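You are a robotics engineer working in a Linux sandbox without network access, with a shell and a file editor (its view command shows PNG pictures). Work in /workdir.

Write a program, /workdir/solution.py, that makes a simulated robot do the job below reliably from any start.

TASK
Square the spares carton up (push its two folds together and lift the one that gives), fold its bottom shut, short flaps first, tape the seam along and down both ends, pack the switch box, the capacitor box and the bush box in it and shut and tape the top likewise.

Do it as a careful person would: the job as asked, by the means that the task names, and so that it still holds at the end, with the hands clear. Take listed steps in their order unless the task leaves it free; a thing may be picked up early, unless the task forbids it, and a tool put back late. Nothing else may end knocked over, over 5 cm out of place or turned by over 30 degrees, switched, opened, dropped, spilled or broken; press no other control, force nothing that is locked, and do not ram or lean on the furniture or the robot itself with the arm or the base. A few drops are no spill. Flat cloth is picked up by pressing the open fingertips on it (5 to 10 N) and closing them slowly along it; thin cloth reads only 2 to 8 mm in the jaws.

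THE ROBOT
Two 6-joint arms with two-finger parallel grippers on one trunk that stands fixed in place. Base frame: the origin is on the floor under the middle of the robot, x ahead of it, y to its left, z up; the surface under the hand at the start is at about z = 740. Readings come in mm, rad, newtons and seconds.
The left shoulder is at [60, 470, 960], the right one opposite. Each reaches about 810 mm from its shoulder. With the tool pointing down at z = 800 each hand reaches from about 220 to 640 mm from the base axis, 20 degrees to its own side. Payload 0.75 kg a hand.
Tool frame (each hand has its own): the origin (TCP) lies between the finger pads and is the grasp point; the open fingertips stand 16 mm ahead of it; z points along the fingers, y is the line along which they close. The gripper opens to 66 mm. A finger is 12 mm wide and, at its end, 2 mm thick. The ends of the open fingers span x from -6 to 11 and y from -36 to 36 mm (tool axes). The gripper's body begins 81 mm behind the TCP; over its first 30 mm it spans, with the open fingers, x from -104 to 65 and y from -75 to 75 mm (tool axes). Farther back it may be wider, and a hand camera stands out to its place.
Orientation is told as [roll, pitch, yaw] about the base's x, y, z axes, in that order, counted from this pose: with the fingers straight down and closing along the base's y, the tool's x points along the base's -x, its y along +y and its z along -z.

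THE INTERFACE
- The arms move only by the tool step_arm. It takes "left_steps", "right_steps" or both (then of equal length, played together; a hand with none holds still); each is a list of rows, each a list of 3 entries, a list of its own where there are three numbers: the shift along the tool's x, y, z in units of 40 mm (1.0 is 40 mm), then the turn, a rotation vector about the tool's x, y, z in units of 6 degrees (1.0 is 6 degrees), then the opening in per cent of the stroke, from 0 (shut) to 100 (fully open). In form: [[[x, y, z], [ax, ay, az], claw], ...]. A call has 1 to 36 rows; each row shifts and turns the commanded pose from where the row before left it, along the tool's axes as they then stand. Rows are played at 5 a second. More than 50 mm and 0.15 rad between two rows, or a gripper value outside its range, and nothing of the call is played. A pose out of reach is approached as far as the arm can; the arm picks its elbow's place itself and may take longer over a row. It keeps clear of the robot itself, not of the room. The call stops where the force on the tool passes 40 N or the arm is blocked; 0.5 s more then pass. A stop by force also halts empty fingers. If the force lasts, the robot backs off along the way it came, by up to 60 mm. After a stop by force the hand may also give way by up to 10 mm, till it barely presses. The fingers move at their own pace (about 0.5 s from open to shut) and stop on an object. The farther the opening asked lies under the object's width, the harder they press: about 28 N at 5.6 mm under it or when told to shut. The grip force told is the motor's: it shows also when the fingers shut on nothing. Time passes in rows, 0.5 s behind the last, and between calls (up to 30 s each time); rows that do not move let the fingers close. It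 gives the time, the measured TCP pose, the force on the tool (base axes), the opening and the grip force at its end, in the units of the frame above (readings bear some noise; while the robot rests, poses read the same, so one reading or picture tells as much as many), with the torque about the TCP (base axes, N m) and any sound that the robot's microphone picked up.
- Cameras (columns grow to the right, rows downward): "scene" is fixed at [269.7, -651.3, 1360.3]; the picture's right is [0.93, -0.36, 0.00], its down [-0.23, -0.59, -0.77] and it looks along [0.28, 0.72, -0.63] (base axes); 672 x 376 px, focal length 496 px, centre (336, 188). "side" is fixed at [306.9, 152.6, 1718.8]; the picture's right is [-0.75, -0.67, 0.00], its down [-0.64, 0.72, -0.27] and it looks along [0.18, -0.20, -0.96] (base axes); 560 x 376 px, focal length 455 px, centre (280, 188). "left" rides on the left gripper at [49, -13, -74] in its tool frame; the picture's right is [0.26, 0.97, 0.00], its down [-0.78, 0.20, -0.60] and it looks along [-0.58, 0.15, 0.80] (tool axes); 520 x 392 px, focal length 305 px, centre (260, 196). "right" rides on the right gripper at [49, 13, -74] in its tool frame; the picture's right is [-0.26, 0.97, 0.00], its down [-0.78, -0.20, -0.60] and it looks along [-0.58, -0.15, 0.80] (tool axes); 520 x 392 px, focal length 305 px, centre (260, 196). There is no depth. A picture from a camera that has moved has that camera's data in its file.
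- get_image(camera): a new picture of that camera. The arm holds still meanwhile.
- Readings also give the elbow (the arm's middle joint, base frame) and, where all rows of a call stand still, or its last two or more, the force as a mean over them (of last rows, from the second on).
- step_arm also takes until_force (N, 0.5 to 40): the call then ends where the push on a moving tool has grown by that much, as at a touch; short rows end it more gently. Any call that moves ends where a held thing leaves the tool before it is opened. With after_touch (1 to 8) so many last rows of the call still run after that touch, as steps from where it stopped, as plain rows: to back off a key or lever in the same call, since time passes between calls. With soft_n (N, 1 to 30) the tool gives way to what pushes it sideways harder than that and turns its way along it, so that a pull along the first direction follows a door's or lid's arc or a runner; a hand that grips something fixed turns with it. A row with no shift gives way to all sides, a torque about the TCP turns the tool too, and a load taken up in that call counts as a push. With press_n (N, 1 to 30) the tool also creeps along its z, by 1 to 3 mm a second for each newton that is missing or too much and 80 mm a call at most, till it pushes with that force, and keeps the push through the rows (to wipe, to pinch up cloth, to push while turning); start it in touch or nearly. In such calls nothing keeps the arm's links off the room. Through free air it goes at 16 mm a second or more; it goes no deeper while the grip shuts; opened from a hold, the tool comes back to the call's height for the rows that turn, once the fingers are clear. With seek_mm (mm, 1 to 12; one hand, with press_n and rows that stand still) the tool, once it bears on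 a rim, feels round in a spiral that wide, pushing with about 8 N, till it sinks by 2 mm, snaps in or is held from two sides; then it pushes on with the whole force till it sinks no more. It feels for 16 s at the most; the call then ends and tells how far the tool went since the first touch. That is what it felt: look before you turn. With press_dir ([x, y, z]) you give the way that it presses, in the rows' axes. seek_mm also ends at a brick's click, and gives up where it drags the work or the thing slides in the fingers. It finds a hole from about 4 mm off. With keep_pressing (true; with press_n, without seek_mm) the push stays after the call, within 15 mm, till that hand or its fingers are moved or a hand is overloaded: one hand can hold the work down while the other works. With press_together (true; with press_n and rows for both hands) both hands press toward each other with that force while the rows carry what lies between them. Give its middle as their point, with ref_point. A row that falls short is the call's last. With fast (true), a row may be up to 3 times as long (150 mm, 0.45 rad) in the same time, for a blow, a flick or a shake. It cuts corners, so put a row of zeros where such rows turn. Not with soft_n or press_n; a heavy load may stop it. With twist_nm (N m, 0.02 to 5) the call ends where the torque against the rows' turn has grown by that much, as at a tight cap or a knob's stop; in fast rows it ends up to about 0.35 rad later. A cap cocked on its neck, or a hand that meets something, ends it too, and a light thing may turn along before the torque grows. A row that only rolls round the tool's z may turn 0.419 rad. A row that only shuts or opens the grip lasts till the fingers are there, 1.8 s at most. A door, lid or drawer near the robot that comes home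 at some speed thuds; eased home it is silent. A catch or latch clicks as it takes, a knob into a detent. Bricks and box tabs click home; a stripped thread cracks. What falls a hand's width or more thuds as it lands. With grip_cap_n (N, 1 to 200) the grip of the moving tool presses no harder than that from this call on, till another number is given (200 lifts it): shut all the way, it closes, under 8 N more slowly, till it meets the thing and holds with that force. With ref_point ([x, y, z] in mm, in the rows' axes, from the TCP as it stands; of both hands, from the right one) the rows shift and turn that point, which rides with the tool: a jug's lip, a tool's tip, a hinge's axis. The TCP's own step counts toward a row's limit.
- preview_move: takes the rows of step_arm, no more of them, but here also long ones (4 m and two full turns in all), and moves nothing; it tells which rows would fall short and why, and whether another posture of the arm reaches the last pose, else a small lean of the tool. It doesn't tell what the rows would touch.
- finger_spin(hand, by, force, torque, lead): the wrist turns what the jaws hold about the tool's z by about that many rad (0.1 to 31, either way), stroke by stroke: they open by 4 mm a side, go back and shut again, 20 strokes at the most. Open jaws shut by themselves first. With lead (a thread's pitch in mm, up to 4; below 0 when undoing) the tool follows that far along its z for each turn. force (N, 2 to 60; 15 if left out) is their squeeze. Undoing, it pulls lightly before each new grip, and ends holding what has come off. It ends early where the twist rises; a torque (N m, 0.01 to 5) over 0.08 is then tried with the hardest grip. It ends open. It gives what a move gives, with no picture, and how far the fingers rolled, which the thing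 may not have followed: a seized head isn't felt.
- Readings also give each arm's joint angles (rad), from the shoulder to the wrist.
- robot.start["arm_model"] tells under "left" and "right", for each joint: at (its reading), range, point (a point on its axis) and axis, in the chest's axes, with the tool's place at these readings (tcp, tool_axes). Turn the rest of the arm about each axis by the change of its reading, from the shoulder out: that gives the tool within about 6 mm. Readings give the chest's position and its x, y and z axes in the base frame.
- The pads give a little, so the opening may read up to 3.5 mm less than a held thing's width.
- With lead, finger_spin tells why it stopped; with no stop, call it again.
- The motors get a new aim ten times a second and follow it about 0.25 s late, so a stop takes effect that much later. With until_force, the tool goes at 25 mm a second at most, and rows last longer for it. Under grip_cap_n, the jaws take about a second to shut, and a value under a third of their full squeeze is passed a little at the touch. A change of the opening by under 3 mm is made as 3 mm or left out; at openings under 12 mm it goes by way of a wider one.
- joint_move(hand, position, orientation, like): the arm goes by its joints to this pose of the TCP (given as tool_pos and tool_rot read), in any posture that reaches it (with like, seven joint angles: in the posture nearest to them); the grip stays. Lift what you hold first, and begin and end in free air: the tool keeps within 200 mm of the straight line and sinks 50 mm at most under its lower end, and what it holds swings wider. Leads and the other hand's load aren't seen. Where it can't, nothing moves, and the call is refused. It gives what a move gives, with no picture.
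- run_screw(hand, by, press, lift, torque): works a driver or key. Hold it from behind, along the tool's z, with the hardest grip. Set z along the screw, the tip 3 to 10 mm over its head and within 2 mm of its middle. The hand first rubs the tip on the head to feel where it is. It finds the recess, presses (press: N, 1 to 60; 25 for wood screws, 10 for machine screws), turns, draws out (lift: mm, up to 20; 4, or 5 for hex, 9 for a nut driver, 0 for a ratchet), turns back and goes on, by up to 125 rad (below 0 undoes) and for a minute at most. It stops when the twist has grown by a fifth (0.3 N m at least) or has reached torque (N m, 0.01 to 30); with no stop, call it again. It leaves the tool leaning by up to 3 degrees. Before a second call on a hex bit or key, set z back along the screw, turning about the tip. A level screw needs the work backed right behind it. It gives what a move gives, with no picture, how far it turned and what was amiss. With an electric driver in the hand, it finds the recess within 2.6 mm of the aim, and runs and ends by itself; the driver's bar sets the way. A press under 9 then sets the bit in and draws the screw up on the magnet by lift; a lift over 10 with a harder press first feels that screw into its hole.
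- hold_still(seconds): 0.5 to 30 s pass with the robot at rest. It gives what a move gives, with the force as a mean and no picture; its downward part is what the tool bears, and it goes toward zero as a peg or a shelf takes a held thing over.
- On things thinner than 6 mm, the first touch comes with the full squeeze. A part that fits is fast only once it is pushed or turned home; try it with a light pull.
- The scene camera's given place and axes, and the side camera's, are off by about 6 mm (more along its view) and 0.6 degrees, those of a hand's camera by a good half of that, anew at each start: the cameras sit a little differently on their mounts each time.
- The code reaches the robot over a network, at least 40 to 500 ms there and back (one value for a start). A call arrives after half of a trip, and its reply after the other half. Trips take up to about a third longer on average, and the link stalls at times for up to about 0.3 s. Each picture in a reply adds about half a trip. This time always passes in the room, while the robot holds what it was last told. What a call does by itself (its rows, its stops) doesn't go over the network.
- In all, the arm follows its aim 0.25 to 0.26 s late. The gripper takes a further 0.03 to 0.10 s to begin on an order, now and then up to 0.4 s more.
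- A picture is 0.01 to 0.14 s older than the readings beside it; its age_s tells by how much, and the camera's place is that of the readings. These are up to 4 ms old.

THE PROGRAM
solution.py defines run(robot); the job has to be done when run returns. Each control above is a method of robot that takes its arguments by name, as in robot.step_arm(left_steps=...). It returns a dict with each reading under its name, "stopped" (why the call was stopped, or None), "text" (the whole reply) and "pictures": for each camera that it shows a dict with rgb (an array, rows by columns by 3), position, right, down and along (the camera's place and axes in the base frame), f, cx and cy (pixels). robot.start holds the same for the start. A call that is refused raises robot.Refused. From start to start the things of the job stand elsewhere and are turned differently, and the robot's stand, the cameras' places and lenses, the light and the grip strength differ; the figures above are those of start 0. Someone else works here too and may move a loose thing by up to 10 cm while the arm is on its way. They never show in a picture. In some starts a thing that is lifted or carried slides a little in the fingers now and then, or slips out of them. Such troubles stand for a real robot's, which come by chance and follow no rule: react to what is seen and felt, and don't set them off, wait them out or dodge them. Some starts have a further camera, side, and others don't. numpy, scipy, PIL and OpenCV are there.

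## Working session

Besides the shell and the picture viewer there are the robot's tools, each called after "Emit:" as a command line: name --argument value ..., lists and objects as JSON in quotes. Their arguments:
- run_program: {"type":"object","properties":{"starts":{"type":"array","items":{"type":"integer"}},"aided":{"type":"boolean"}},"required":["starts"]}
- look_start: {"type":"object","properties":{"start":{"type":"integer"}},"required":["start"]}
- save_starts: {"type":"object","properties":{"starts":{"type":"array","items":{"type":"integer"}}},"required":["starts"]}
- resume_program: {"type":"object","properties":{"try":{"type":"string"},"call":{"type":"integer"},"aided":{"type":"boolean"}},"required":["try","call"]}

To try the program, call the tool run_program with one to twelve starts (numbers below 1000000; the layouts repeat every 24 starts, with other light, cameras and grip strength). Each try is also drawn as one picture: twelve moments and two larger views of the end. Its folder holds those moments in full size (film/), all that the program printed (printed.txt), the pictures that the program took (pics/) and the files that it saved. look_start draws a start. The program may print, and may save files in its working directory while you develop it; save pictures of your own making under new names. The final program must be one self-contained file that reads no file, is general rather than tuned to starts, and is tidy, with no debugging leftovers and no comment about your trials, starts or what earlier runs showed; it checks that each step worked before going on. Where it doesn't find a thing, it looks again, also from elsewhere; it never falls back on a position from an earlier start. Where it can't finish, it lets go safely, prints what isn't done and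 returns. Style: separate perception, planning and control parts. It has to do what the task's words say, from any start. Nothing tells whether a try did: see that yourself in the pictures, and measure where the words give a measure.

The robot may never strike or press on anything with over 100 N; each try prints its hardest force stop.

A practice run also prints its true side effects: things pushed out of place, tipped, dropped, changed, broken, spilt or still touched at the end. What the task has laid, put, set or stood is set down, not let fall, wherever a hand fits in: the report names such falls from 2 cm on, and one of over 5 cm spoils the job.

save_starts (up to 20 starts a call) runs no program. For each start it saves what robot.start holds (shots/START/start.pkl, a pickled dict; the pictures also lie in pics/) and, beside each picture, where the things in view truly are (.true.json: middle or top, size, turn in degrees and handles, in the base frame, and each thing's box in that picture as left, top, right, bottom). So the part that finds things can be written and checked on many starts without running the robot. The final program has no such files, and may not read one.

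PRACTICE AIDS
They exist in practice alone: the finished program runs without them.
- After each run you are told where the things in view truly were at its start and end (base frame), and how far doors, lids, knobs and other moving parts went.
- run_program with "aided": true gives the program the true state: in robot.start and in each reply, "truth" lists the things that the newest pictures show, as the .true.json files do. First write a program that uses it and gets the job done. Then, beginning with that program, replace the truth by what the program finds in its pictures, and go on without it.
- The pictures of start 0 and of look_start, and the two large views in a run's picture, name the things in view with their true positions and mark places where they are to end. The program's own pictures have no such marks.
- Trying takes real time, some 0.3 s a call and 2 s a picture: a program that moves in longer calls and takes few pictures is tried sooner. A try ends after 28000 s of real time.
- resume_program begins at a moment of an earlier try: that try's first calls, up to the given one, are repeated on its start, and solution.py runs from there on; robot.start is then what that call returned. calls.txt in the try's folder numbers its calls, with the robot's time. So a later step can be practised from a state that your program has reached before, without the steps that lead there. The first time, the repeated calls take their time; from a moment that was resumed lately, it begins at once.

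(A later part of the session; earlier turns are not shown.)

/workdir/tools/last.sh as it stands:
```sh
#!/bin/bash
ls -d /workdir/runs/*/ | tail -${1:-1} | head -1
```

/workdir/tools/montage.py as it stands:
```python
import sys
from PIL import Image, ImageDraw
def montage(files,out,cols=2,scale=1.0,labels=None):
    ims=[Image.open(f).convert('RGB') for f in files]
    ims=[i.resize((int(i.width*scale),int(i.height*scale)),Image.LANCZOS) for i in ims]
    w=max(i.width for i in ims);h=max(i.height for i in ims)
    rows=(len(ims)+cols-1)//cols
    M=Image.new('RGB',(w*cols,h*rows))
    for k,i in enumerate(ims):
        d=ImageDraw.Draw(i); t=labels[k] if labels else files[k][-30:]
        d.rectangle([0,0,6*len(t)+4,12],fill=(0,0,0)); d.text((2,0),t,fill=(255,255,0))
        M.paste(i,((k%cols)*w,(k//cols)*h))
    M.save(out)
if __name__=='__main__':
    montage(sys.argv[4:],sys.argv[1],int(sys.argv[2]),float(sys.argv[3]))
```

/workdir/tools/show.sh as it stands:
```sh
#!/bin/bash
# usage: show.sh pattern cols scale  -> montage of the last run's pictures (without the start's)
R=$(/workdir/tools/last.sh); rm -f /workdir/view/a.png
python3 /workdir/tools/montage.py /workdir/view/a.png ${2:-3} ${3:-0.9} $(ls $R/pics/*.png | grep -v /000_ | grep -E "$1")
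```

```bash
cd /workdir; R=$(tools/last.sh); cat $R/log.txt | grep -v ^Q | cut -c1-220; tools/show.sh "scene" 5 0.6
```

```text
#90 |r [ 509 -206 1015] e[-2  1  3] F[-6 -2 -2] || [346, -144, 864] y-47 t90 w90.3 B[1 0 -3 1] T[-0 2 -0 0]
#91 |r [ 502 -196  973] e[ 1 -1 -7] F[6 3 0] || [346, -144, 864] y-47 t90 w90.3 B[1 0 -3 1] T[-0 2 -0 0]
#92 |r [ 443 -135  922] e[ 6 -8 -7] F[4 1 5] || [345, -144, 864] y-47 t90 w90.9 B[1 0 -3 99] T[0 2 -0 0]
#93 |r [ 454 -130  915] e[ 8  8 30] F[-4  2 23] || [348, -142, 864] y-47 t90 w90.8 B[1 -2 -3 111] T[-2 5 -0 0]
#94 |r [ 456 -130  914] e[ 6 12 33] F[-7  4 23] || [348, -142, 864] y-47 t90 w90.8 B[1 -3 -3 112] T[-2 5 -0 0]
#96 |r [ 453 -147 1031] e[-3  1  2] F[-6 -3 -2] || [344, -145, 864] y-47 t90 w91.0 B[1 -1 -3 62] T[0 2 -0 0]
   box [399.8 -92.  864. ] yaw 43.1 w [   0.    0. -100.]
#99 |r [ 379 -175 1030] e[ 2  0 -4] F[3 3 2] || [344, -145, 864] y-47 t90 w91.0 B[1 -1 -3 62] T[0 2 -0 0]
#100 |r [ 380 -175 1030] e[ 3  0 -4] F[4 3 1] || [344, -145, 864] y-47 t90 w91.0 B[1 -1 -3 62] T[0 2 -0 0]
#101 |r [ 380 -175  960] e[3 0 6] F[0 0 2] || [344, -145, 864] y-47 t90 w91.0 B[1 -1 -3 63] T[0 2 -0 0]
#102 |r [ 380 -175  959] e[3 0 5] F[ 1 -1  5] || [346, -143, 864] y-46 t90 w89.5 B[1 -1 -3 62] T[0 2 -0 0]
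#103 |r [ 379 -175  959] e[2 0 5] F[ 2  0 16] || [346, -143, 864] y-46 t90 w89.5 B[1 -1 -3 62] T[0 2 -0 0]
#104 |l [317  -8 940] e[-1  0  0] F[-1  2 -1] || [346, -143, 864] y-46 t90 w89.5 B[1 -1 -1 62] T[0 2 -0 0]
#105 |l [ 319   -6 1018] e[-2 -1  3] F[-3  6 -1] || [346, -144, 864] y-46 t90 w89.5 B[1 -1 -1 62] T[0 2 -0 0]
   box [402.  -90.3 864. ] yaw 44.1 w [   0.3    0.3 -100. ]
#108 |l [ 293   24 1006] e[ 2 -1 -6] F[ 3 -4  0] || [346, -144, 864] y-46 t90 w89.5 B[1 -1 -1 62] T[0 2 -0 0]
#109 |l [299  12 987] e[-3 -2  7] F[0 0 2] || [346, -144, 864] y-46 t90 w89.5 B[1 -1 -1 62] T[0 2 -0 0]
   UNREACH left [366.8 -53.8 928.8] 2 [ 1.1  1.   0.4 -0.   1.6  0.2]
#110 |l [366 -56 939] e[ 0 -2 10] F[-2  3  9] || [348, -146, 864] y-47 t90 w87.5 B[1 -1 76 62] T[0 0 -0 0]
#111 |l [367 -57 929] e[ 10 -13  44] F[  9 -14  26] || [347, -146, 864] y-47 t90 w87.6 B[2 -1 86 62] T[0 0 -0 0]
#112 |l [364 -54 926] e[ 12 -15  45] F[ 12 -16  28] || [346, -147, 864] y-47 t90 w87.9 B[2 -1 89 62] T[0 0 -0 0]
#114 |l [ 350  -32 1021] e[ 3  1 -8] F[ 4 -7  3] || [347, -146, 864] y-47 t90 w88.4 B[2 -1 48 62] T[0 1 -0 0]
   box [404.8 -94.3 864. ] yaw 42.8 w [   0.4    0.3 -100. ]
#117 |l [ 389   27 1013] e[-2 -3 -7] F[ 3 -4  0] || [347, -146, 864] y-47 t90 w88.4 B[2 -1 48 62] T[0 1 -0 0]
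#118 |l [ 388   27 1013] e[-2 -3 -7] F[0 0 0] || [347, -146, 864] y-47 t90 w88.4 B[2 -1 48 62] T[0 1 -0 0]
#119 |l [417  -3 957] e[-5  1  2] F[-4  5  1] || [347, -146, 864] y-47 t90 w88.3 B[2 -1 59 62] T[0 1 -0 0]
#120 |l [428   4 957] e[7 8 3] F[-1  6  0] || [347, -146, 864] y-47 t90 w88.1 B[2 1 53 62] T[0 1 -0 0]
#121 |l [429   4 957] e[7 8 3] F[-3  8 13] || [347, -146, 864] y-47 t90 w88.0 B[2 2 53 62] T[0 0 -0 0]
#122 |r [ 377 -180  954] e[ 0 -5  0] F[-2 -4  2] || [357, -139, 864] y-46 t90 w87.5 B[1 1 52 64] T[0 8 -0 0]
#123 |r [ 379 -177 1020] e[ 2 -2 -9] F[ 1 -1 -2] || [346, -149, 864] y-46 t90 w87.6 B[1 1 52 63] T[0 -2 -0 0]
   box [404. -98. 864.] yaw 42.8 w [   0.    0. -100.]
#126 |r [ 352 -224 1018] e[ 1  2 -3] F[2 2 0] || [346, -149, 864] y-46 t90 w87.6 B[1 1 52 63] T[2 -2 -0 0]
#127 |r [ 364 -217  992] e[ 1 -2  4] F[1 0 2] || [346, -149, 864] y-47 t90 w87.6 B[1 1 52 63] T[2 -2 -0 0]
#128 |r [ 422 -177  989] e[  4 -13  15] F[-13 -19  19] || [378, -136, 864] y-42 t92 w88.1 B[2 0 52 62] T[-2 19 -1 0]
#129 |r [ 439 -175  920] e[  7 -24 -10] F[ -8 -14  14] || [407, -139, 864] y-35 t92 w89.4 B[4 -2 52 62] T[-1 19 -3 1]
#131 |l [460  32 952] e[39 36 -2] F[ 2 12  3] || [412, -138, 864] y-27 t91 w84.1 B[-4 -6 55 62] T[0 15 -1 1]
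   box [453.5 -73.2 862.9] yaw 60.7 w [  -0.8   -1.4 -100. ]
#134 |l [400  -6 957] e[  3  17 -14] F[-8 26  4] || [426, -166, 861] y4 t88 w80.9 B[-9 -13 55 62] T[15 7 -1 1]
   STOPPED stopped in row 8 (left hand): the force on the tool passed its limit at 42 N (the readings are from after the stop); the commanded pose is now the measured one
#135 |l [405 -17 954] e[17 20 26] F[-1  2  2] || [433, -180, 863] y5 t90 w80.8 B[-10 -13 56 62] T[9 4 -1 1]
#137 |r [ 536 -167 1019] e[ 37 -57   5] F[-6 -2 -2] || [453, -202, 904] y8 t109 w86.3 B[-1 -2 48 62] T[3 7 -1 1]
   box [ 448.  -129.9  879.3] yaw 96.6 w [  4.4 -32.1 -94.6]
```

View /workdir/view/a.png

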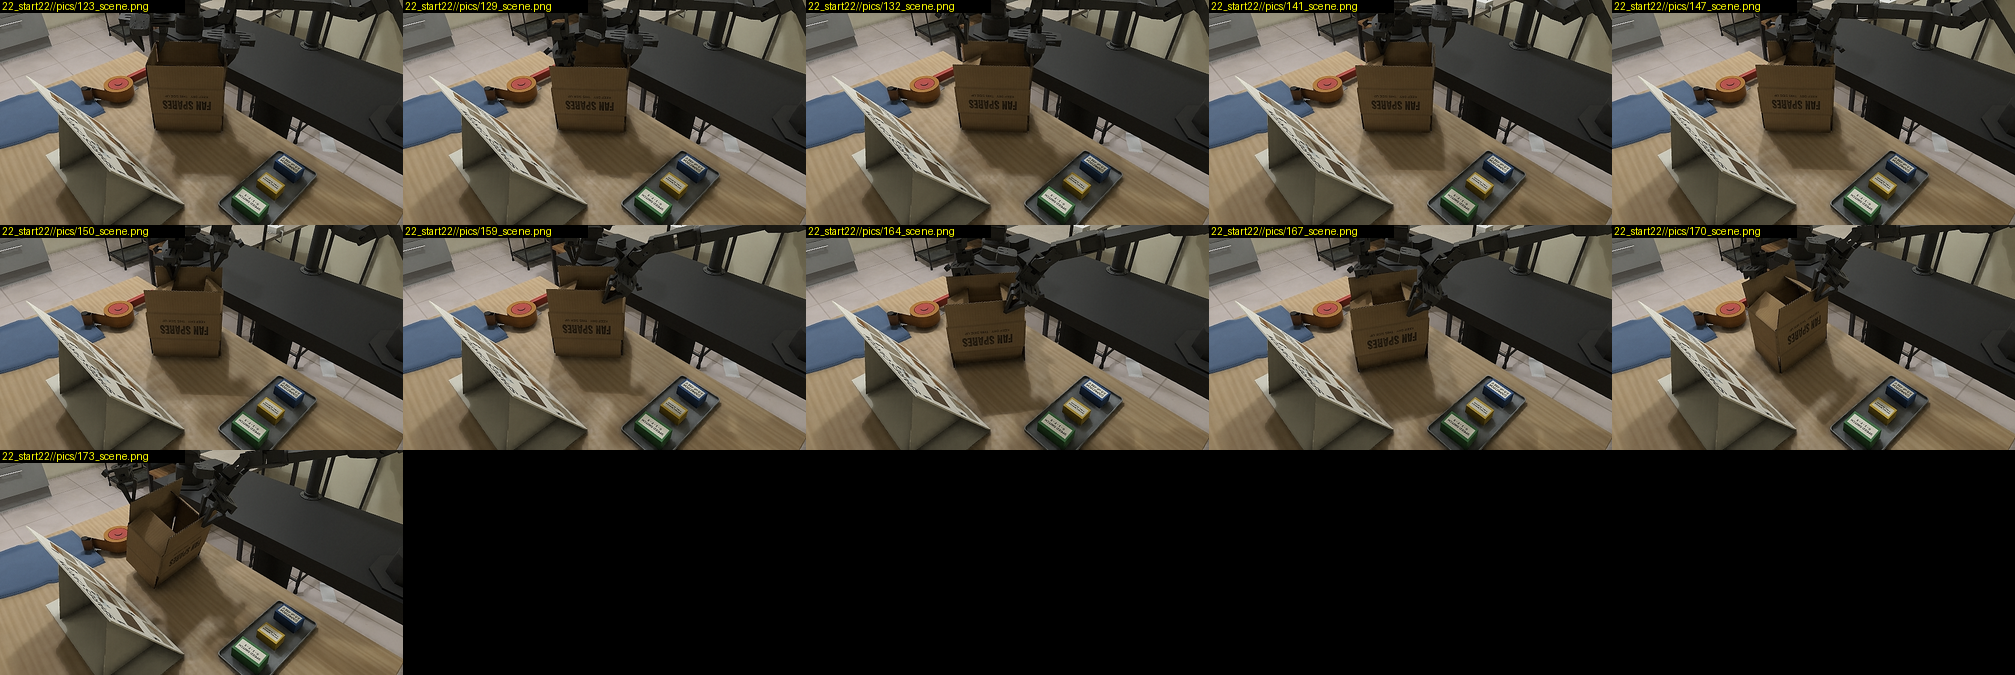

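```bash
cd /workdir; ls; ls runs | tail -30; cat dev/lib.py
```

```text
dev
pics
runs
shots
solution.py
start0
tools
view
003_start22
004_start22
005_start22
006_start22
007_start22
008_start22
009_start22
010_start22
011_start22
012_start22
013_start22
014_start22
015_start22
016_start22
017_start22
018_start22
019_start22
020_start22
021_start22
022_start22
import re, numpy as np, json, time, os, pickle
from scipy.spatial.transform import Rotation as Rot
np.set_printoptions(precision=1,suppress=True,linewidth=200)
R0=np.diag([-1.,1.,-1.])
A=lambda *v: np.array(v,float)
def unit(v): v=np.asarray(v,float); return v/np.linalg.norm(v)
def rpy2R(r): return Rot.from_euler('xyz',r).as_matrix()@R0
def rot(axis,deg): return Rot.from_rotvec(unit(axis)*np.radians(deg)).as_matrix()
X,Y,Z=np.eye(3)
def axes(z,y=None,x=None):
    z=unit(z)
    if y is not None:
        y=unit(y-z*(z@y)); x=np.cross(y,z)
    else:
        x=unit(x-z*(z@x)); y=np.cross(z,x)
    return np.column_stack([x,y,z])
def rv(R): return Rot.from_matrix(R).as_rotvec()
def Rv(v): return Rot.from_rotvec(v).as_matrix()

# closed-form arm kinematics
L1=np.hypot(298.8,65.3); L2=300.0; L3=199.8
LIM=np.array([[-3.054,3.054],[-1.815,1.2217],[0.035,3.107],[-3.054,3.054],[-1.8326,2.199],[-3.054,3.054]])
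class Kin:
    def __init__(s,model,chest=(0,0,960)):
        k=[0,1,3,4,5,6]
        s.at=np.array(model['at'])[k]; s.pt=np.array(model['point'])[k]+np.array(chest); s.ax=np.array([unit(a) for a in np.array(model['axis'])[k]])
        s.tcp=np.array(model['tcp'])+np.array(chest); s.R=Rot.from_matrix(np.array(model['tool_axes']).T).as_matrix()
    def fk(s,q,full=False):
        R=np.eye(3);t=np.zeros(3);P=[];Ax=[]
        for i in range(6):
            P.append(R@s.pt[i]+t);Ax.append(R@s.ax[i])
            Ri=Rv(s.ax[i]*(q[i]-s.at[i])); t=t+R@(s.pt[i]-Ri@s.pt[i]); R=R@Ri
        p=R@s.tcp+t
        if full: return p,R@s.R,np.array(P),np.array(Ax)
        return p,R@s.R
    def jac(s,q):
        p,R,P,Ax=s.fk(q,True)
        return p,R,np.vstack([np.cross(Ax,p-P).T,Ax.T*200])
    def ik(s,p,R,q0,it=60):
        q=np.array(q0,float)
        for i in range(it):
            p1,R1,J=s.jac(q); e=np.r_[p-p1,200*rv(R@R1.T)]
            if np.linalg.norm(e)<0.05: break
            d=np.linalg.solve(J.T@J+25*np.eye(6),J.T@e); d*=min(1,0.3/np.abs(d).max())
            q=np.clip(q+d,LIM[:,0],LIM[:,1])
        return q,np.linalg.norm(e)

class Bot:
    def __init__(s,robot,state=None):
        s.robot=robot; s.r=robot.start; s.n=0
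        s.cmd={h:s.pose(h) for h in ('left','right')}
        s.want=dict(s.cmd)
        s.cmd={h:(s.pose(h)[0]-deflection(h,s.q(h))[:3],R0.copy()) for h in s.cmd}
        s.claw={h:min(100,s.r[h+'_opening']/0.66) for h in ('left','right')}
        s.truth={}
        if state:
            d=pickle.load(open(state,'rb')); s.cmd,s.claw,s.n=d['cmd'],d['claw'],d['n']; s.truth=d.get('truth',{})
        s.note(s.r)
    def note(s,r):
        for t in r.get('truth',[]) or []: s.truth[t['name'].replace('spares carton ','')]=t
        os.makedirs('st',exist_ok=True)
        pickle.dump(dict(cmd=s.cmd,claw=s.claw,n=s.n,truth=s.truth,r={k:v for k,v in r.items() if k!='pictures'}),open(f'st/{s.n}.pkl','wb'))
    def pose(s,h): return np.array(s.r[h+'_tool_pos']),rpy2R(s.r[h+'_tool_rot'])
    def q(s,h): return np.array(s.r[h+'_joint angles'])[[0,1,3,4,5,6]]
    def call(s,name,**kw):
        r=getattr(s.robot,name)(**kw); s.n+=1
        if 'left_tool_pos' in r: s.r=r
        s.last=r
        return r
    def pic(s,*cams):
        for c in cams:
            r=s.call('get_image',camera=c); s.note(r)
        return r['pictures'][c]
    def go(s,left=None,right=None,mm=25,deg=6,quiet=False,hold=0,**kw):
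        """left/right: list of (p,R[,claw]) waypoints, equal length."""
        W={h:(w if isinstance(w,list) else [w]) for h,w in (('left',left),('right',right)) if w is not None}
        n=max(len(w) for w in W.values())
        for h in W: W[h]=W[h]+[W[h][-1]]*(n-len(W[h]))
        cur={h:(*s.cmd[h],s.claw[h]) for h in W}; seq={h:[] for h in W}
        for i in range(n):
            nx={}
            for h in W:
                w=W[h][i]
                nx[h]=(cur[h][0] if w[0] is None else np.array(w[0],float),cur[h][1] if w[1] is None else w[1],w[2] if len(w)>2 else cur[h][2])
            k=int(max(1,*[np.ceil(max(np.linalg.norm(nx[h][0]-cur[h][0])/mm,np.degrees(np.linalg.norm(rv(cur[h][1].T@nx[h][1])))/deg)-1e-6) for h in W]))
            for h in W:
                a,b=cur[h],nx[h]; v=rv(a[1].T@b[1])
                for j in range(1,k+1): seq[h].append((a[0]+(b[0]-a[0])*j/k,a[1]@Rv(v*j/k),b[2]))
            cur=nx
        for h in W: seq[h]+=[seq[h][-1]]*hold
        N=len(seq[h])
        for i0 in range(0,N,36):
            args={}
            for h in W:
                p,R=s.cmd[h]; rows=[]
                for p1,R1,c in seq[h][i0:i0+36]:
                    rows.append([(R.T@(p1-p)/40).tolist(),(np.degrees(rv(R.T@R1))/6).tolist(),float(c)]); p,R=p1,R1
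                args[h+'_steps']=rows; s.cmd[h]=(p,R); s.claw[h]=c
            r=s.call('step_arm',**args,**kw)
            m=re.search(r'out of reach[^\n]*?row (\d+)[^\n]*',r.get('text',''))
            if m:
                print('   SHORT',m.group(0),'of',len(rows))
                for h in W: s.cmd[h]=seq[h][i0+int(m.group(1))-1][:2]
                s.note(r); break
            if r['stopped']:
                print('   STOPPED',r['stopped'])
                for h in W: s.cmd[h]=s.pose(h)
            s.note(r)
            if r['stopped']: break
        if not quiet: s.show(W)
        return r
    def show(s,hs):
        t=f"#{s.n} t={s.r['t']}"
        for h in hs:
            p,R=s.pose(h)
            t+=f" | {h[0]} {p} err {p-s.cmd[h][0]} {np.degrees(rv(R@s.cmd[h][1].T))} F {np.array(s.r[h+'_contact_force'])} op {s.r[h+'_opening']}"
        print(t)
    def carton(s):
        T=s.truth; c=T.get('spares carton',{})
        f=lambda e:' '.join(f"{T[k]['now']:.0f}" if (k:=f'{w} {e} flap') in T else '-' for w in ('front','back','left','right'))
        print('     carton',c.get('centre'),c.get('yaw'),c.get('tilt'),'walls',[T[k]['now'] if k in T else None for k in ('left wall','right wall','back wall')],'bot(f,b,l,r)',f('bottom'),'top',f('top'))
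sd=lambda a:np.sin(np.radians(a)); cd=lambda a:np.cos(np.radians(a))
import builtins
def print(*a):
    with open('log.txt','a') as f: builtins.print(*a,file=f)
def at(p,R,off=(0,0,16),claw=None):
    q=np.array(p,float)-R@np.array(off,float)
    return (q,R) if claw is None else (q,R,claw)
KP=np.array([85,254,259,51,330,50.]); MASS=np.array([0.387,0.01,0.27,0.75])
MODEL=pickle.load(open('/workdir/shots/22/start.pkl','rb'))['arm_model']
KIN={h:Kin(MODEL[h]) for h in MODEL}
def deflection(h,q,F=(0,0,0)):
    """measured minus commanded pose while the hand pushes with F"""
    p,R,P,Ax=KIN[h].fk(q,True); J=np.vstack([np.cross(Ax,p-P).T,Ax.T])
    def g(c,upto): return np.cross(Ax,c-P)@(-Z)/100*(np.arange(6)<upto)
    tau=MASS[0]*g(p-100*R[:,2],6)+MASS[2]*g(P[4],3)+MASS[3]*g(P[2],2)-J[:3].T@np.array(F,float)/1000
    return J@(tau/KP)
def mv(b,left=None,right=None,**kw):
    """waypoints (p,R[,claw[,F]]) are where the tool is wanted"""
    W={}
    for h,ws in (('left',left),('right',right)):
        if ws is None: continue
        q=b.q(h); W[h]=[]; c=b.claw[h]
        for w in (ws if isinstance(ws,list) else [ws]):
            q,e=KIN[h].ik(w[0],w[1],q)
            if e>3: print('   UNREACH',h,w[0],round(e),q)
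            d=deflection(h,q,w[3] if len(w)>3 else (0,0,0))
            c=c if len(w)<3 or w[2] is None else w[2]
            W[h].append((w[0]-d[:3],Rv(-d[3:])@w[1],c)); b.want[h]=(w[0],w[1])
    return b.go(**W,**kw)
Bot.mv=mv
def at(p,R,off=(0,0,16),claw=None,F=(0,0,0)): return (np.array(p,float)-R@np.array(off,float),R,claw,F)
def brief(s,hs):
    t=f"#{s.n}"
    for h in hs:
        p,R=s.pose(h)
        t+=f" |{h[0]} {p.round().astype(int)} e{(p-s.want[h][0]).round().astype(int)} F{np.array(s.r[h+'_contact_force']).round().astype(int)}"
    T=s.truth; c=T.get('spares carton',{})
    f=lambda e:' '.join(f"{T[k]['now']:.0f}" if (k:=f'{w} {e} flap') in T else '-' for w in ('front','back','left','right'))
    w=[180-T[k]['now'] if k=='back wall' else T[k]['now'] for k in ('left wall','right wall','back wall') if k in T and any(x['name'].endswith(k) for x in s.last['truth'])]
    print(t,f"|| {[int(v) for v in c.get('centre',[])]} y{c.get('yaw',0):.0f} t{c.get('tilt')} w{w[0] if w else -1:.1f} B[{f('bottom')}] T[{f('top')}]")
Bot.show=brief
from scipy.optimize import least_squares
def gun_pose(t,G0):
    """roller centre and axes of the gun from a truth entry; G0 is a rough guess"""
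    c=np.array(t['centre']); d=np.array(t['handles'][0])-c
    def f(v):
        G=Rv(v)@G0
        return np.r_[G@A(-93,-17,0.3)-d,1.5*(np.degrees(np.arccos(np.clip(G[2,2],-1,1)))-t['tilt'])*(t['tilt']>5),3*v]
    G=Rv(least_squares(f,np.zeros(3)+1e-3).x)@G0
    return c+G@A(141,-50.5,0),G
def gun(b,G0,say=True):
    t=[x for x in b.last.get('truth',[]) if x['name']=='red tape gun']
    if not t: print('     gun unseen'); return None
    o,G=gun_pose(t[0],G0); p,R=b.pose('right')
    if say: print('     gun o',o,'dG',np.degrees(rv(G0.T@G)),'tcp in gun',G.T@(p-o),'toolz',100*G.T@R[:,2],'tooly',100*G.T@R[:,1],'op',b.r['right_opening'],'T',np.array(b.r['right_wrist_torque'])*100,'snd',b.r.get('sound'))
    return o,G
```

```bash
cd /workdir; cat dev/lib2.py; cat dev/kin.py; cat solution.py; cat tools/dry.py tools/last.sh tools/show.sh
```

```text
from lib import *
import lib
from kin import ARM,margin,LIM
from collections import namedtuple
def deflection(h,q,F=(0,0,0)):
    p,R,P,Ax=ARM[h].chain(q); J=np.vstack([np.cross(Ax,p-P).T,Ax.T])
    def g(c,upto): return np.cross(Ax,c-P)@(-Z)/100*(np.arange(6)<upto)
    tau=MASS[0]*g(p-100*R[:,2],6)+MASS[2]*g(P[4],3)+MASS[3]*g(P[2],2)-J[:3].T@np.array(F,float)/1000
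    return J@(tau/KP)
def mv(b,left=None,right=None,**kw):
    W={}
    for h,ws in (('left',left),('right',right)):
        if ws is None: continue
        q=b.q(h); W[h]=[]; c=b.claw[h]
        for w in (ws if isinstance(ws,list) else [ws]):
            q,room=ARM[h].ik(w[0],w[1],q)
            if room<3 or margin(q)<0.03: print('   UNREACH',h,w[0],round(room),q)
            d=deflection(h,q,w[3] if len(w)>3 else (0,0,0))
            c=c if len(w)<3 or w[2] is None else w[2]
            W[h].append((w[0]-d[:3],Rv(-d[3:])@w[1],c)); b.want[h]=(w[0],w[1])
    return b.go(**W,**kw)
def travel(b,left=None,right=None,near={},**kw):
    """through joint space to each pose"""
    W={h:(w if isinstance(w,list) else [w]) for h,w in (('left',left),('right',right)) if w is not None}
    n=max(len(w) for w in W.values()); q={h:b.q(h) for h in W}; out={h:[] for h in W}
    for i in range(n):
        ws={h:W[h][min(i,len(W[h])-1)] for h in W}
        q1={h:ARM[h].ik(w[0],w[1],near.get(h))[0] for h,w in ws.items()}
        k=max(1,int(np.ceil(max(max(np.abs(q1[h]-q[h]).max()/0.13,np.linalg.norm(ARM[h].fk(q1[h])[0]-ARM[h].fk(q[h])[0])/35) for h in W))))
        for h in W: out[h]+=[(*ARM[h].fk(q[h]+(q1[h]-q[h])*j/k),ws[h][2] if len(ws[h])>2 else None) for j in range(1,k+1)]
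        q=q1
    r=mv(b,**out,mm=48,deg=8.4,**kw)
    for h in W:
        if np.abs(b.q(h)-q[h]).max()>0.3: print('   BRANCH',h,b.q(h),q[h])
    return r
Bot.mv=mv; Bot.travel=travel
def resume(robot,run,n):
    b=Bot(robot,f'/workdir/runs/{run}/st/{n}.pkl'); b.want=dict(b.cmd); return b
def box(b):
    """centre of the wall box and its axes u (to the left wall), v (front to back wall), w (to the top) from the truth"""
    T=b.truth; fresh={x['name'].replace('spares carton ','') for x in b.last.get('truth',[])}
    pts={'spares carton':(0,-73.5,0)}
    for e,s in (('top',1),('bottom',-1)):
        pts[f'front {e} flap']=(0,-73.5,48*s); pts[f'back {e} flap']=(0,73.5,48*s); pts[f'left {e} flap']=(108.5,0,44*s); pts[f'right {e} flap']=(-108.5,0,44*s)
    pts.update({'left wall':(108.5,0,0),'right wall':(-108.5,0,0),'back wall':(0,73.5,0)})
    P=np.array([pts[k] for k in pts if k in fresh],float); Q=np.array([T[k]['pivot' if 'flap' in k else 'centre'] for k in pts if k in fresh])
    R=Rot.align_vectors(Q-Q.mean(0),P-P.mean(0))[0].as_matrix()
    return Q.mean(0)-R@P.mean(0),R
def path(L): return {h:[x[h] for x in L] for h in L[0]}
def squeeze(c,u,a,gap,F=0,t=55,claw=80):
    g=rot(u,a)@Z
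    return {h:at(c+s*u*(112+gap),axes(-s*u*sd(t)-g*cd(t),x=-g),claw=claw,F=-s*u*F) for h,s in (('left',1),('right',-1))}
def carry(b,c0,yaw0,a0,c1,yaw1,a1,top,t=55,F=7):
    U=lambda y:rot(Z,y)@Y
    b.travel(**squeeze(c0+60*Z,U(yaw0),a0,40,t=t))
    b.mv(**path([squeeze(c0,U(yaw0),a0,25,t=t),squeeze(c0,U(yaw0),a0,0,F,t)]),mm=12,hold=1)
    up=lambda c:A(c[0],c[1],top)
    L=[squeeze(up(c0)*(1-k)+k*up(c1),U(yaw0+(yaw1-yaw0)*k),a0+(a1-a0)*k,0,F,t) for k in np.linspace(0,1,7)]
    b.mv(**path(L),mm=18,deg=5)
    b.mv(**squeeze(c1,U(yaw1),a1,0,F,t),mm=8,hold=1); print('Q',b.q('left'),b.q('right'))
    b.mv(**path([squeeze(c1,U(yaw1),a1,25,t=t),squeeze(c1+40*Z,U(yaw1),a1,35,t=t)]),mm=12)
def look(b):
    b.pic('side','scene'); c,C=box(b); yaw=np.degrees(np.arctan2(-C[0,0],C[1,0])); print('   box',c,'yaw',round(yaw,1),'w',C[:,2]*100); return c,C,yaw
def pinch(c,C,claw,back=0,lean=30,dv=-10):
    """both hands on the short bottom flaps; C = (u,v,w)"""
    u,v,w=C.T; z=w*cd(lean)-v*sd(lean)
    return {h:(c+s*u*108.5-w*95+v*dv-z*back,axes(z,y=u),claw) for h,s in (('left',1),('right',-1))}
def track(h,poses,q):
    """joint angles along a path of poses, and its least margin"""
    m=9; Q=[]
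    for i,w in enumerate(poses):
        a=poses[max(0,i-1)]
        for k in (0.25,0.5,0.75,1):
            qs,room=ARM[h].iks(a[0]+(w[0]-a[0])*k,a[1]@Rv(rv(a[1].T@w[1])*k))
            q1=qs[0 if q[4]>0 else 1]
            if np.abs(q1-q).max()>3: m=-1
            q=q1; m=min(m,margin(q),abs(q[4])-0.15,room/50)
        Q.append(q)
    return Q,m
def jump(b,h,poses):
    """joint move to the first pose, in the posture that suits the whole path"""
    poses=poses if isinstance(poses,list) else [poses]; p,R=poses[0][:2]
    opts=[(q,track(h,poses,q)[1]) for q in ARM[h].iks(p,R)[0]]
    q,m=max(opts,key=lambda o:min(o[1],0.15)-0.01*np.abs(o[0]-b.q(h)).sum())
    d=deflection(h,q); p1,R1=p-d[:3],Rv(-d[3:])@R
    t=b.r['t']
    r=b.call('joint_move',hand=h,position=p1.tolist(),orientation=Rot.from_matrix(R1@R0).as_euler('xyz').tolist(),like=np.insert(q,2,0).tolist())
    b.cmd[h]=(p1,R1); b.want[h]=(p,R); b.note(r); print('Q jump',h,q,'margin',round(m,2),'took',round(r['t']-t,1),r['stopped']); b.show([h])
Bot.jump=jump
def pinch(c,C,claw,back=0,lean=30,dv=-10,dw=95):
    u,v,w=C.T; z=w*cd(lean)-v*sd(lean)
    return {h:(c+s*u*108.5-w*dw+v*dv-z*back,axes(z,y=u),claw) for h,s in (('left',1),('right',-1))}
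def last_pose(run,n):
    while 'left_tool_pos' not in (r:=pickle.load(open(f'/workdir/runs/{run}/st/{n}.pkl','rb'))['r']): n-=1
    return r
def resume(robot,run,n):
    class Wrap:
        start={**last_pose(run,n),**{k:v for k,v in robot.start.items() if k!='pictures'}}
        def __getattr__(s,k): return getattr(robot,k)
    b=Bot(Wrap(),f'/workdir/runs/{run}/st/{n}.pkl'); b.want=dict(b.cmd); b.last=b.r; return b
import numpy as np
from scipy.spatial.transform import Rotation as Rot
X,Y,Z=np.eye(3)
def Rz(a): c,s=np.cos(a),np.sin(a); return np.array([[c,-s,0],[s,c,0],[0,0,1.]])
def Ry(a): c,s=np.cos(a),np.sin(a); return np.array([[c,0,s],[0,1,0],[-s,0,c]])
LIM=np.array([[-3.054,3.054],[-1.815,1.2217],[0.035,3.107],[-3.054,3.054],[-1.8326,2.199],[-3.054,3.054]])
UP=np.array([59.55,0,300.]); L1=np.linalg.norm(UP); DL=np.arctan2(UP[0],UP[2]); L2=300.; L3=199.7
class Arm:
    def __init__(s,side): s.sh=np.array([60.,470.*side,960.]); s.sg=-side
    def chain(s,q):
        R0=Rz(s.sg*q[0]); R1=R0@Ry(q[1]); R2=R1@Ry(q[2]); R3=R2@Rz(s.sg*q[3]); R4=R3@Ry(q[4]); R=R4@Rz(s.sg*q[5])
        e=s.sh+R1@UP; w=e+L2*R2[:,2]; p=w+L3*R[:,2]
        return p,R,np.array([s.sh,s.sh,e,w,w,w]),np.array([s.sg*Z,R0[:,1],R0[:,1],s.sg*R2[:,2],R3[:,1],s.sg*R[:,2]])
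    def fk(s,q): return s.chain(q)[:2]
    def iks(s,p,R):
        w=p-L3*R[:,2]-s.sh; a=np.arctan2(w[1],w[0]); d=np.linalg.norm(w)
        b=np.arccos(np.clip((d*d-L1*L1-L2*L2)/(2*L1*L2),-1,1))
        q1=np.arctan2(np.hypot(w[0],w[1]),w[2])-np.arctan2(L2*np.sin(b),L1+L2*np.cos(b))-DL; q2=b+DL
        M=(Rz(a)@Ry(q1+q2)).T@R; out=[]
        for k in (1,-1):
            out.append(np.array([s.sg*a,q1,q2,s.sg*np.arctan2(k*M[1,2],k*M[0,2]),k*np.arccos(np.clip(M[2,2],-1,1)),s.sg*np.arctan2(k*M[2,1],-k*M[2,0])]))
        return out,L1+L2-d
    def ik(s,p,R,near=None):
        qs,room=s.iks(p,R); near=np.zeros(6) if near is None else near
        q=min(qs,key=lambda q:abs(q[3]-near[3])+0.5*abs(q[5]-near[5])+10*max(0,-margin(q)))
        return q,room
def margin(q): return min((q-LIM[:,0]).min(),(LIM[:,1]-q).min())
ARM={'left':Arm(1),'right':Arm(-1)}
import sys; sys.path.insert(0,'/workdir/dev')
from lib2 import *
def run(robot):
    b=resume(robot,'020_start22',89)
    def frame(see=True):
        c,C=look(b)[:2] if see else box(b); return A(c[0],c[1],912),C[:,0],C[:,1]
    top,u,v=frame(False)
    def fold_short(h,s):
        hinge=top-4*Z+s*u*108.5
        def short(a,r=58,F=0):
            n=-s*u*cd(a)-Z*sd(a); t=15 if a<80 else 8
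            return at(hinge-s*u*r*sd(a)+Z*r*cd(a)-5*n,axes(-s*u*sd(t)-Z*cd(t),x=s*u),claw=0,F=n*F)
        W=[short(-25,100),short(-25,65),short(0,62,3)]+[short(a,60,7) for a in range(15,136,15)]
        b.jump(h,W); b.mv(**{h:W[:2]}); b.mv(**{h:W[2:9]},mm=10,hold=1); b.mv(**{h:W[9:]},mm=10,hold=1)
        b.mv(**{h:short(142,58,10)},mm=10,hold=1); b.pic('scene')
        b.mv(**{h:[short(100),short(20,110)]},mm=15,hold=1)
    def grab(h,s,du,t):
        R=axes(-s*u*sd(t)-Z*cd(t),x=s*u); g=top+u*du+s*v*73.5+Z*42
        W=[(g-R[:,2]*d,R,60) for d in (80,0)]
        b.jump(h,W); b.mv(**{h:W[0]}); b.mv(**{h:W[1]},mm=15,hold=1); b.mv(**{h:(g,R,0)},hold=3); b.mv(**{h:(g,R,0,(0,0,-12))},hold=1)
    def release(h,d=75):
        p,R=b.want[h]; b.mv(**{h:(p,R,60)},hold=2); b.mv(**{h:(p-d*R[:,2],R)})
    fold_short('right',-1); top,u,v=frame()
    grab('right',-1,-45,0); release('left'); top,u,v=frame()
    fold_short('left',1); top,u,v=frame()
    grab('left',1,55,35); release('right'); top,u,v=frame()
    def long(s,a,r=62,F=0,down=0):
        n=-s*v*cd(a)-Z*sd(a); p=top+s*v*(73.5-r*sd(a))+Z*r*cd(a)-3*n
        if s<0: return at(p-55*u,axes(u*sd(10)-Z*cd(10)+0.3*v,x=-u),claw=0,F=n*F-Z*down)
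        return at(p+65*u-16*v,axes(-u*sd(35)-Z*cd(35),x=u),claw=45,F=n*F-Z*down)
    W=[long(-1,-25,105),long(-1,-25,68),long(-1,0,66,3)]+[long(-1,a,64,9) for a in range(15,91,15)]
    b.jump('right',W); b.mv(right=W[:2]); b.mv(right=W[2:6],mm=10,hold=1); b.mv(right=W[6:]+[long(-1,90,62,18)],mm=10,hold=1); b.pic('scene')
    p,R=b.want['left']; b.mv(left=(p,R,45),hold=2); top,u,v=frame()
    W=[long(1,-5,64),long(1,0,64,3)]+[long(1,a,62,9) for a in range(15,91,15)]
    b.mv(left=W[:5],mm=10,hold=1); b.mv(left=W[5:]+[long(1,90,58,22)],mm=10,hold=1); b.pic('scene')
    b.mv(right=long(-1,40,110),hold=1); look(b)
"""dry run of solution.py with a perfect fake robot: dry.py run call"""
import sys,os,pickle,numpy as np
sys.path[:0]=['/workdir/dev','/workdir']
from lib2 import *
import builtins
from scipy.spatial.transform import Rotation as Rot
d=pickle.load(open(f'/workdir/runs/{sys.argv[1]}/st/{sys.argv[2]}.pkl','rb'))
class Fake:
    def __init__(s):
        s.start={**last_pose(sys.argv[1],int(sys.argv[2])),**d['r']}; s.r=dict(s.start); s.cmd=dict(d['cmd']); s.worst={}
        s.r['truth']=[dict(t) for t in d['truth'].values()]
    def get_image(s,camera): return dict(pictures={camera:None},truth=s.r['truth'])
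    def joint_move(s,hand,position,orientation,like):
        s.cmd[hand]=(np.array(position),rpy2R(orientation)); s.r=dict(s.r); s.r[hand+'_joint angles']=like
        return s.step_arm(**{hand+'_steps':[]})
    def hold_still(s,**k): return s.r
    def step_arm(s,**k):
        r=dict(s.r)
        for h in ('left','right'):
            if h+'_steps' not in k: continue
            p,R=s.cmd[h]; q=np.array(r[h+'_joint angles'])[[0,1,3,4,5,6]]
            for t,w,c in k[h+'_steps']:
                p=p+R@np.array(t)*40; R=R@Rv(np.radians(np.array(w)*6)); q1,room=ARM[h].ik(p,R,q)
                if np.abs(q1-q).max()>0.45: print('   JUMP',h,q,q1)
                if abs(q1[4])<0.2: print('   JUMP singular',h,q1)
                q=q1
            s.cmd[h]=(p,R); e=deflection(h,q)
            r[h+'_tool_pos']=p+e[:3]; r[h+'_tool_rot']=Rot.from_matrix(Rv(e[3:])@R@R0).as_euler('xyz'); r[h+'_joint angles']=np.insert(q,2,0)
        r['stopped']=None; s.r=r; return r
os.makedirs('/tmp/dry',exist_ok=True); os.chdir('/tmp/dry'); open('log.txt','w').close()
import solution; solution.run(Fake())
import re
for l in open('log.txt'):
    if re.search('UNREACH|JUMP|BRANCH|^Q',l): builtins.print(l.rstrip()[:200])
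    elif l[0]=='#': builtins.print(l.split()[0],end=' ')
#!/bin/bash
ls -d /workdir/runs/*/ | tail -${1:-1} | head -1
#!/bin/bash
# usage: show.sh pattern cols scale  -> montage of the last run's pictures (without the start's)
R=$(/workdir/tools/last.sh); rm -f /workdir/view/a.png
python3 /workdir/tools/montage.py /workdir/view/a.png ${2:-3} ${3:-0.9} $(ls $R/pics/*.png | grep -v /000_ | grep -E "$1")
```

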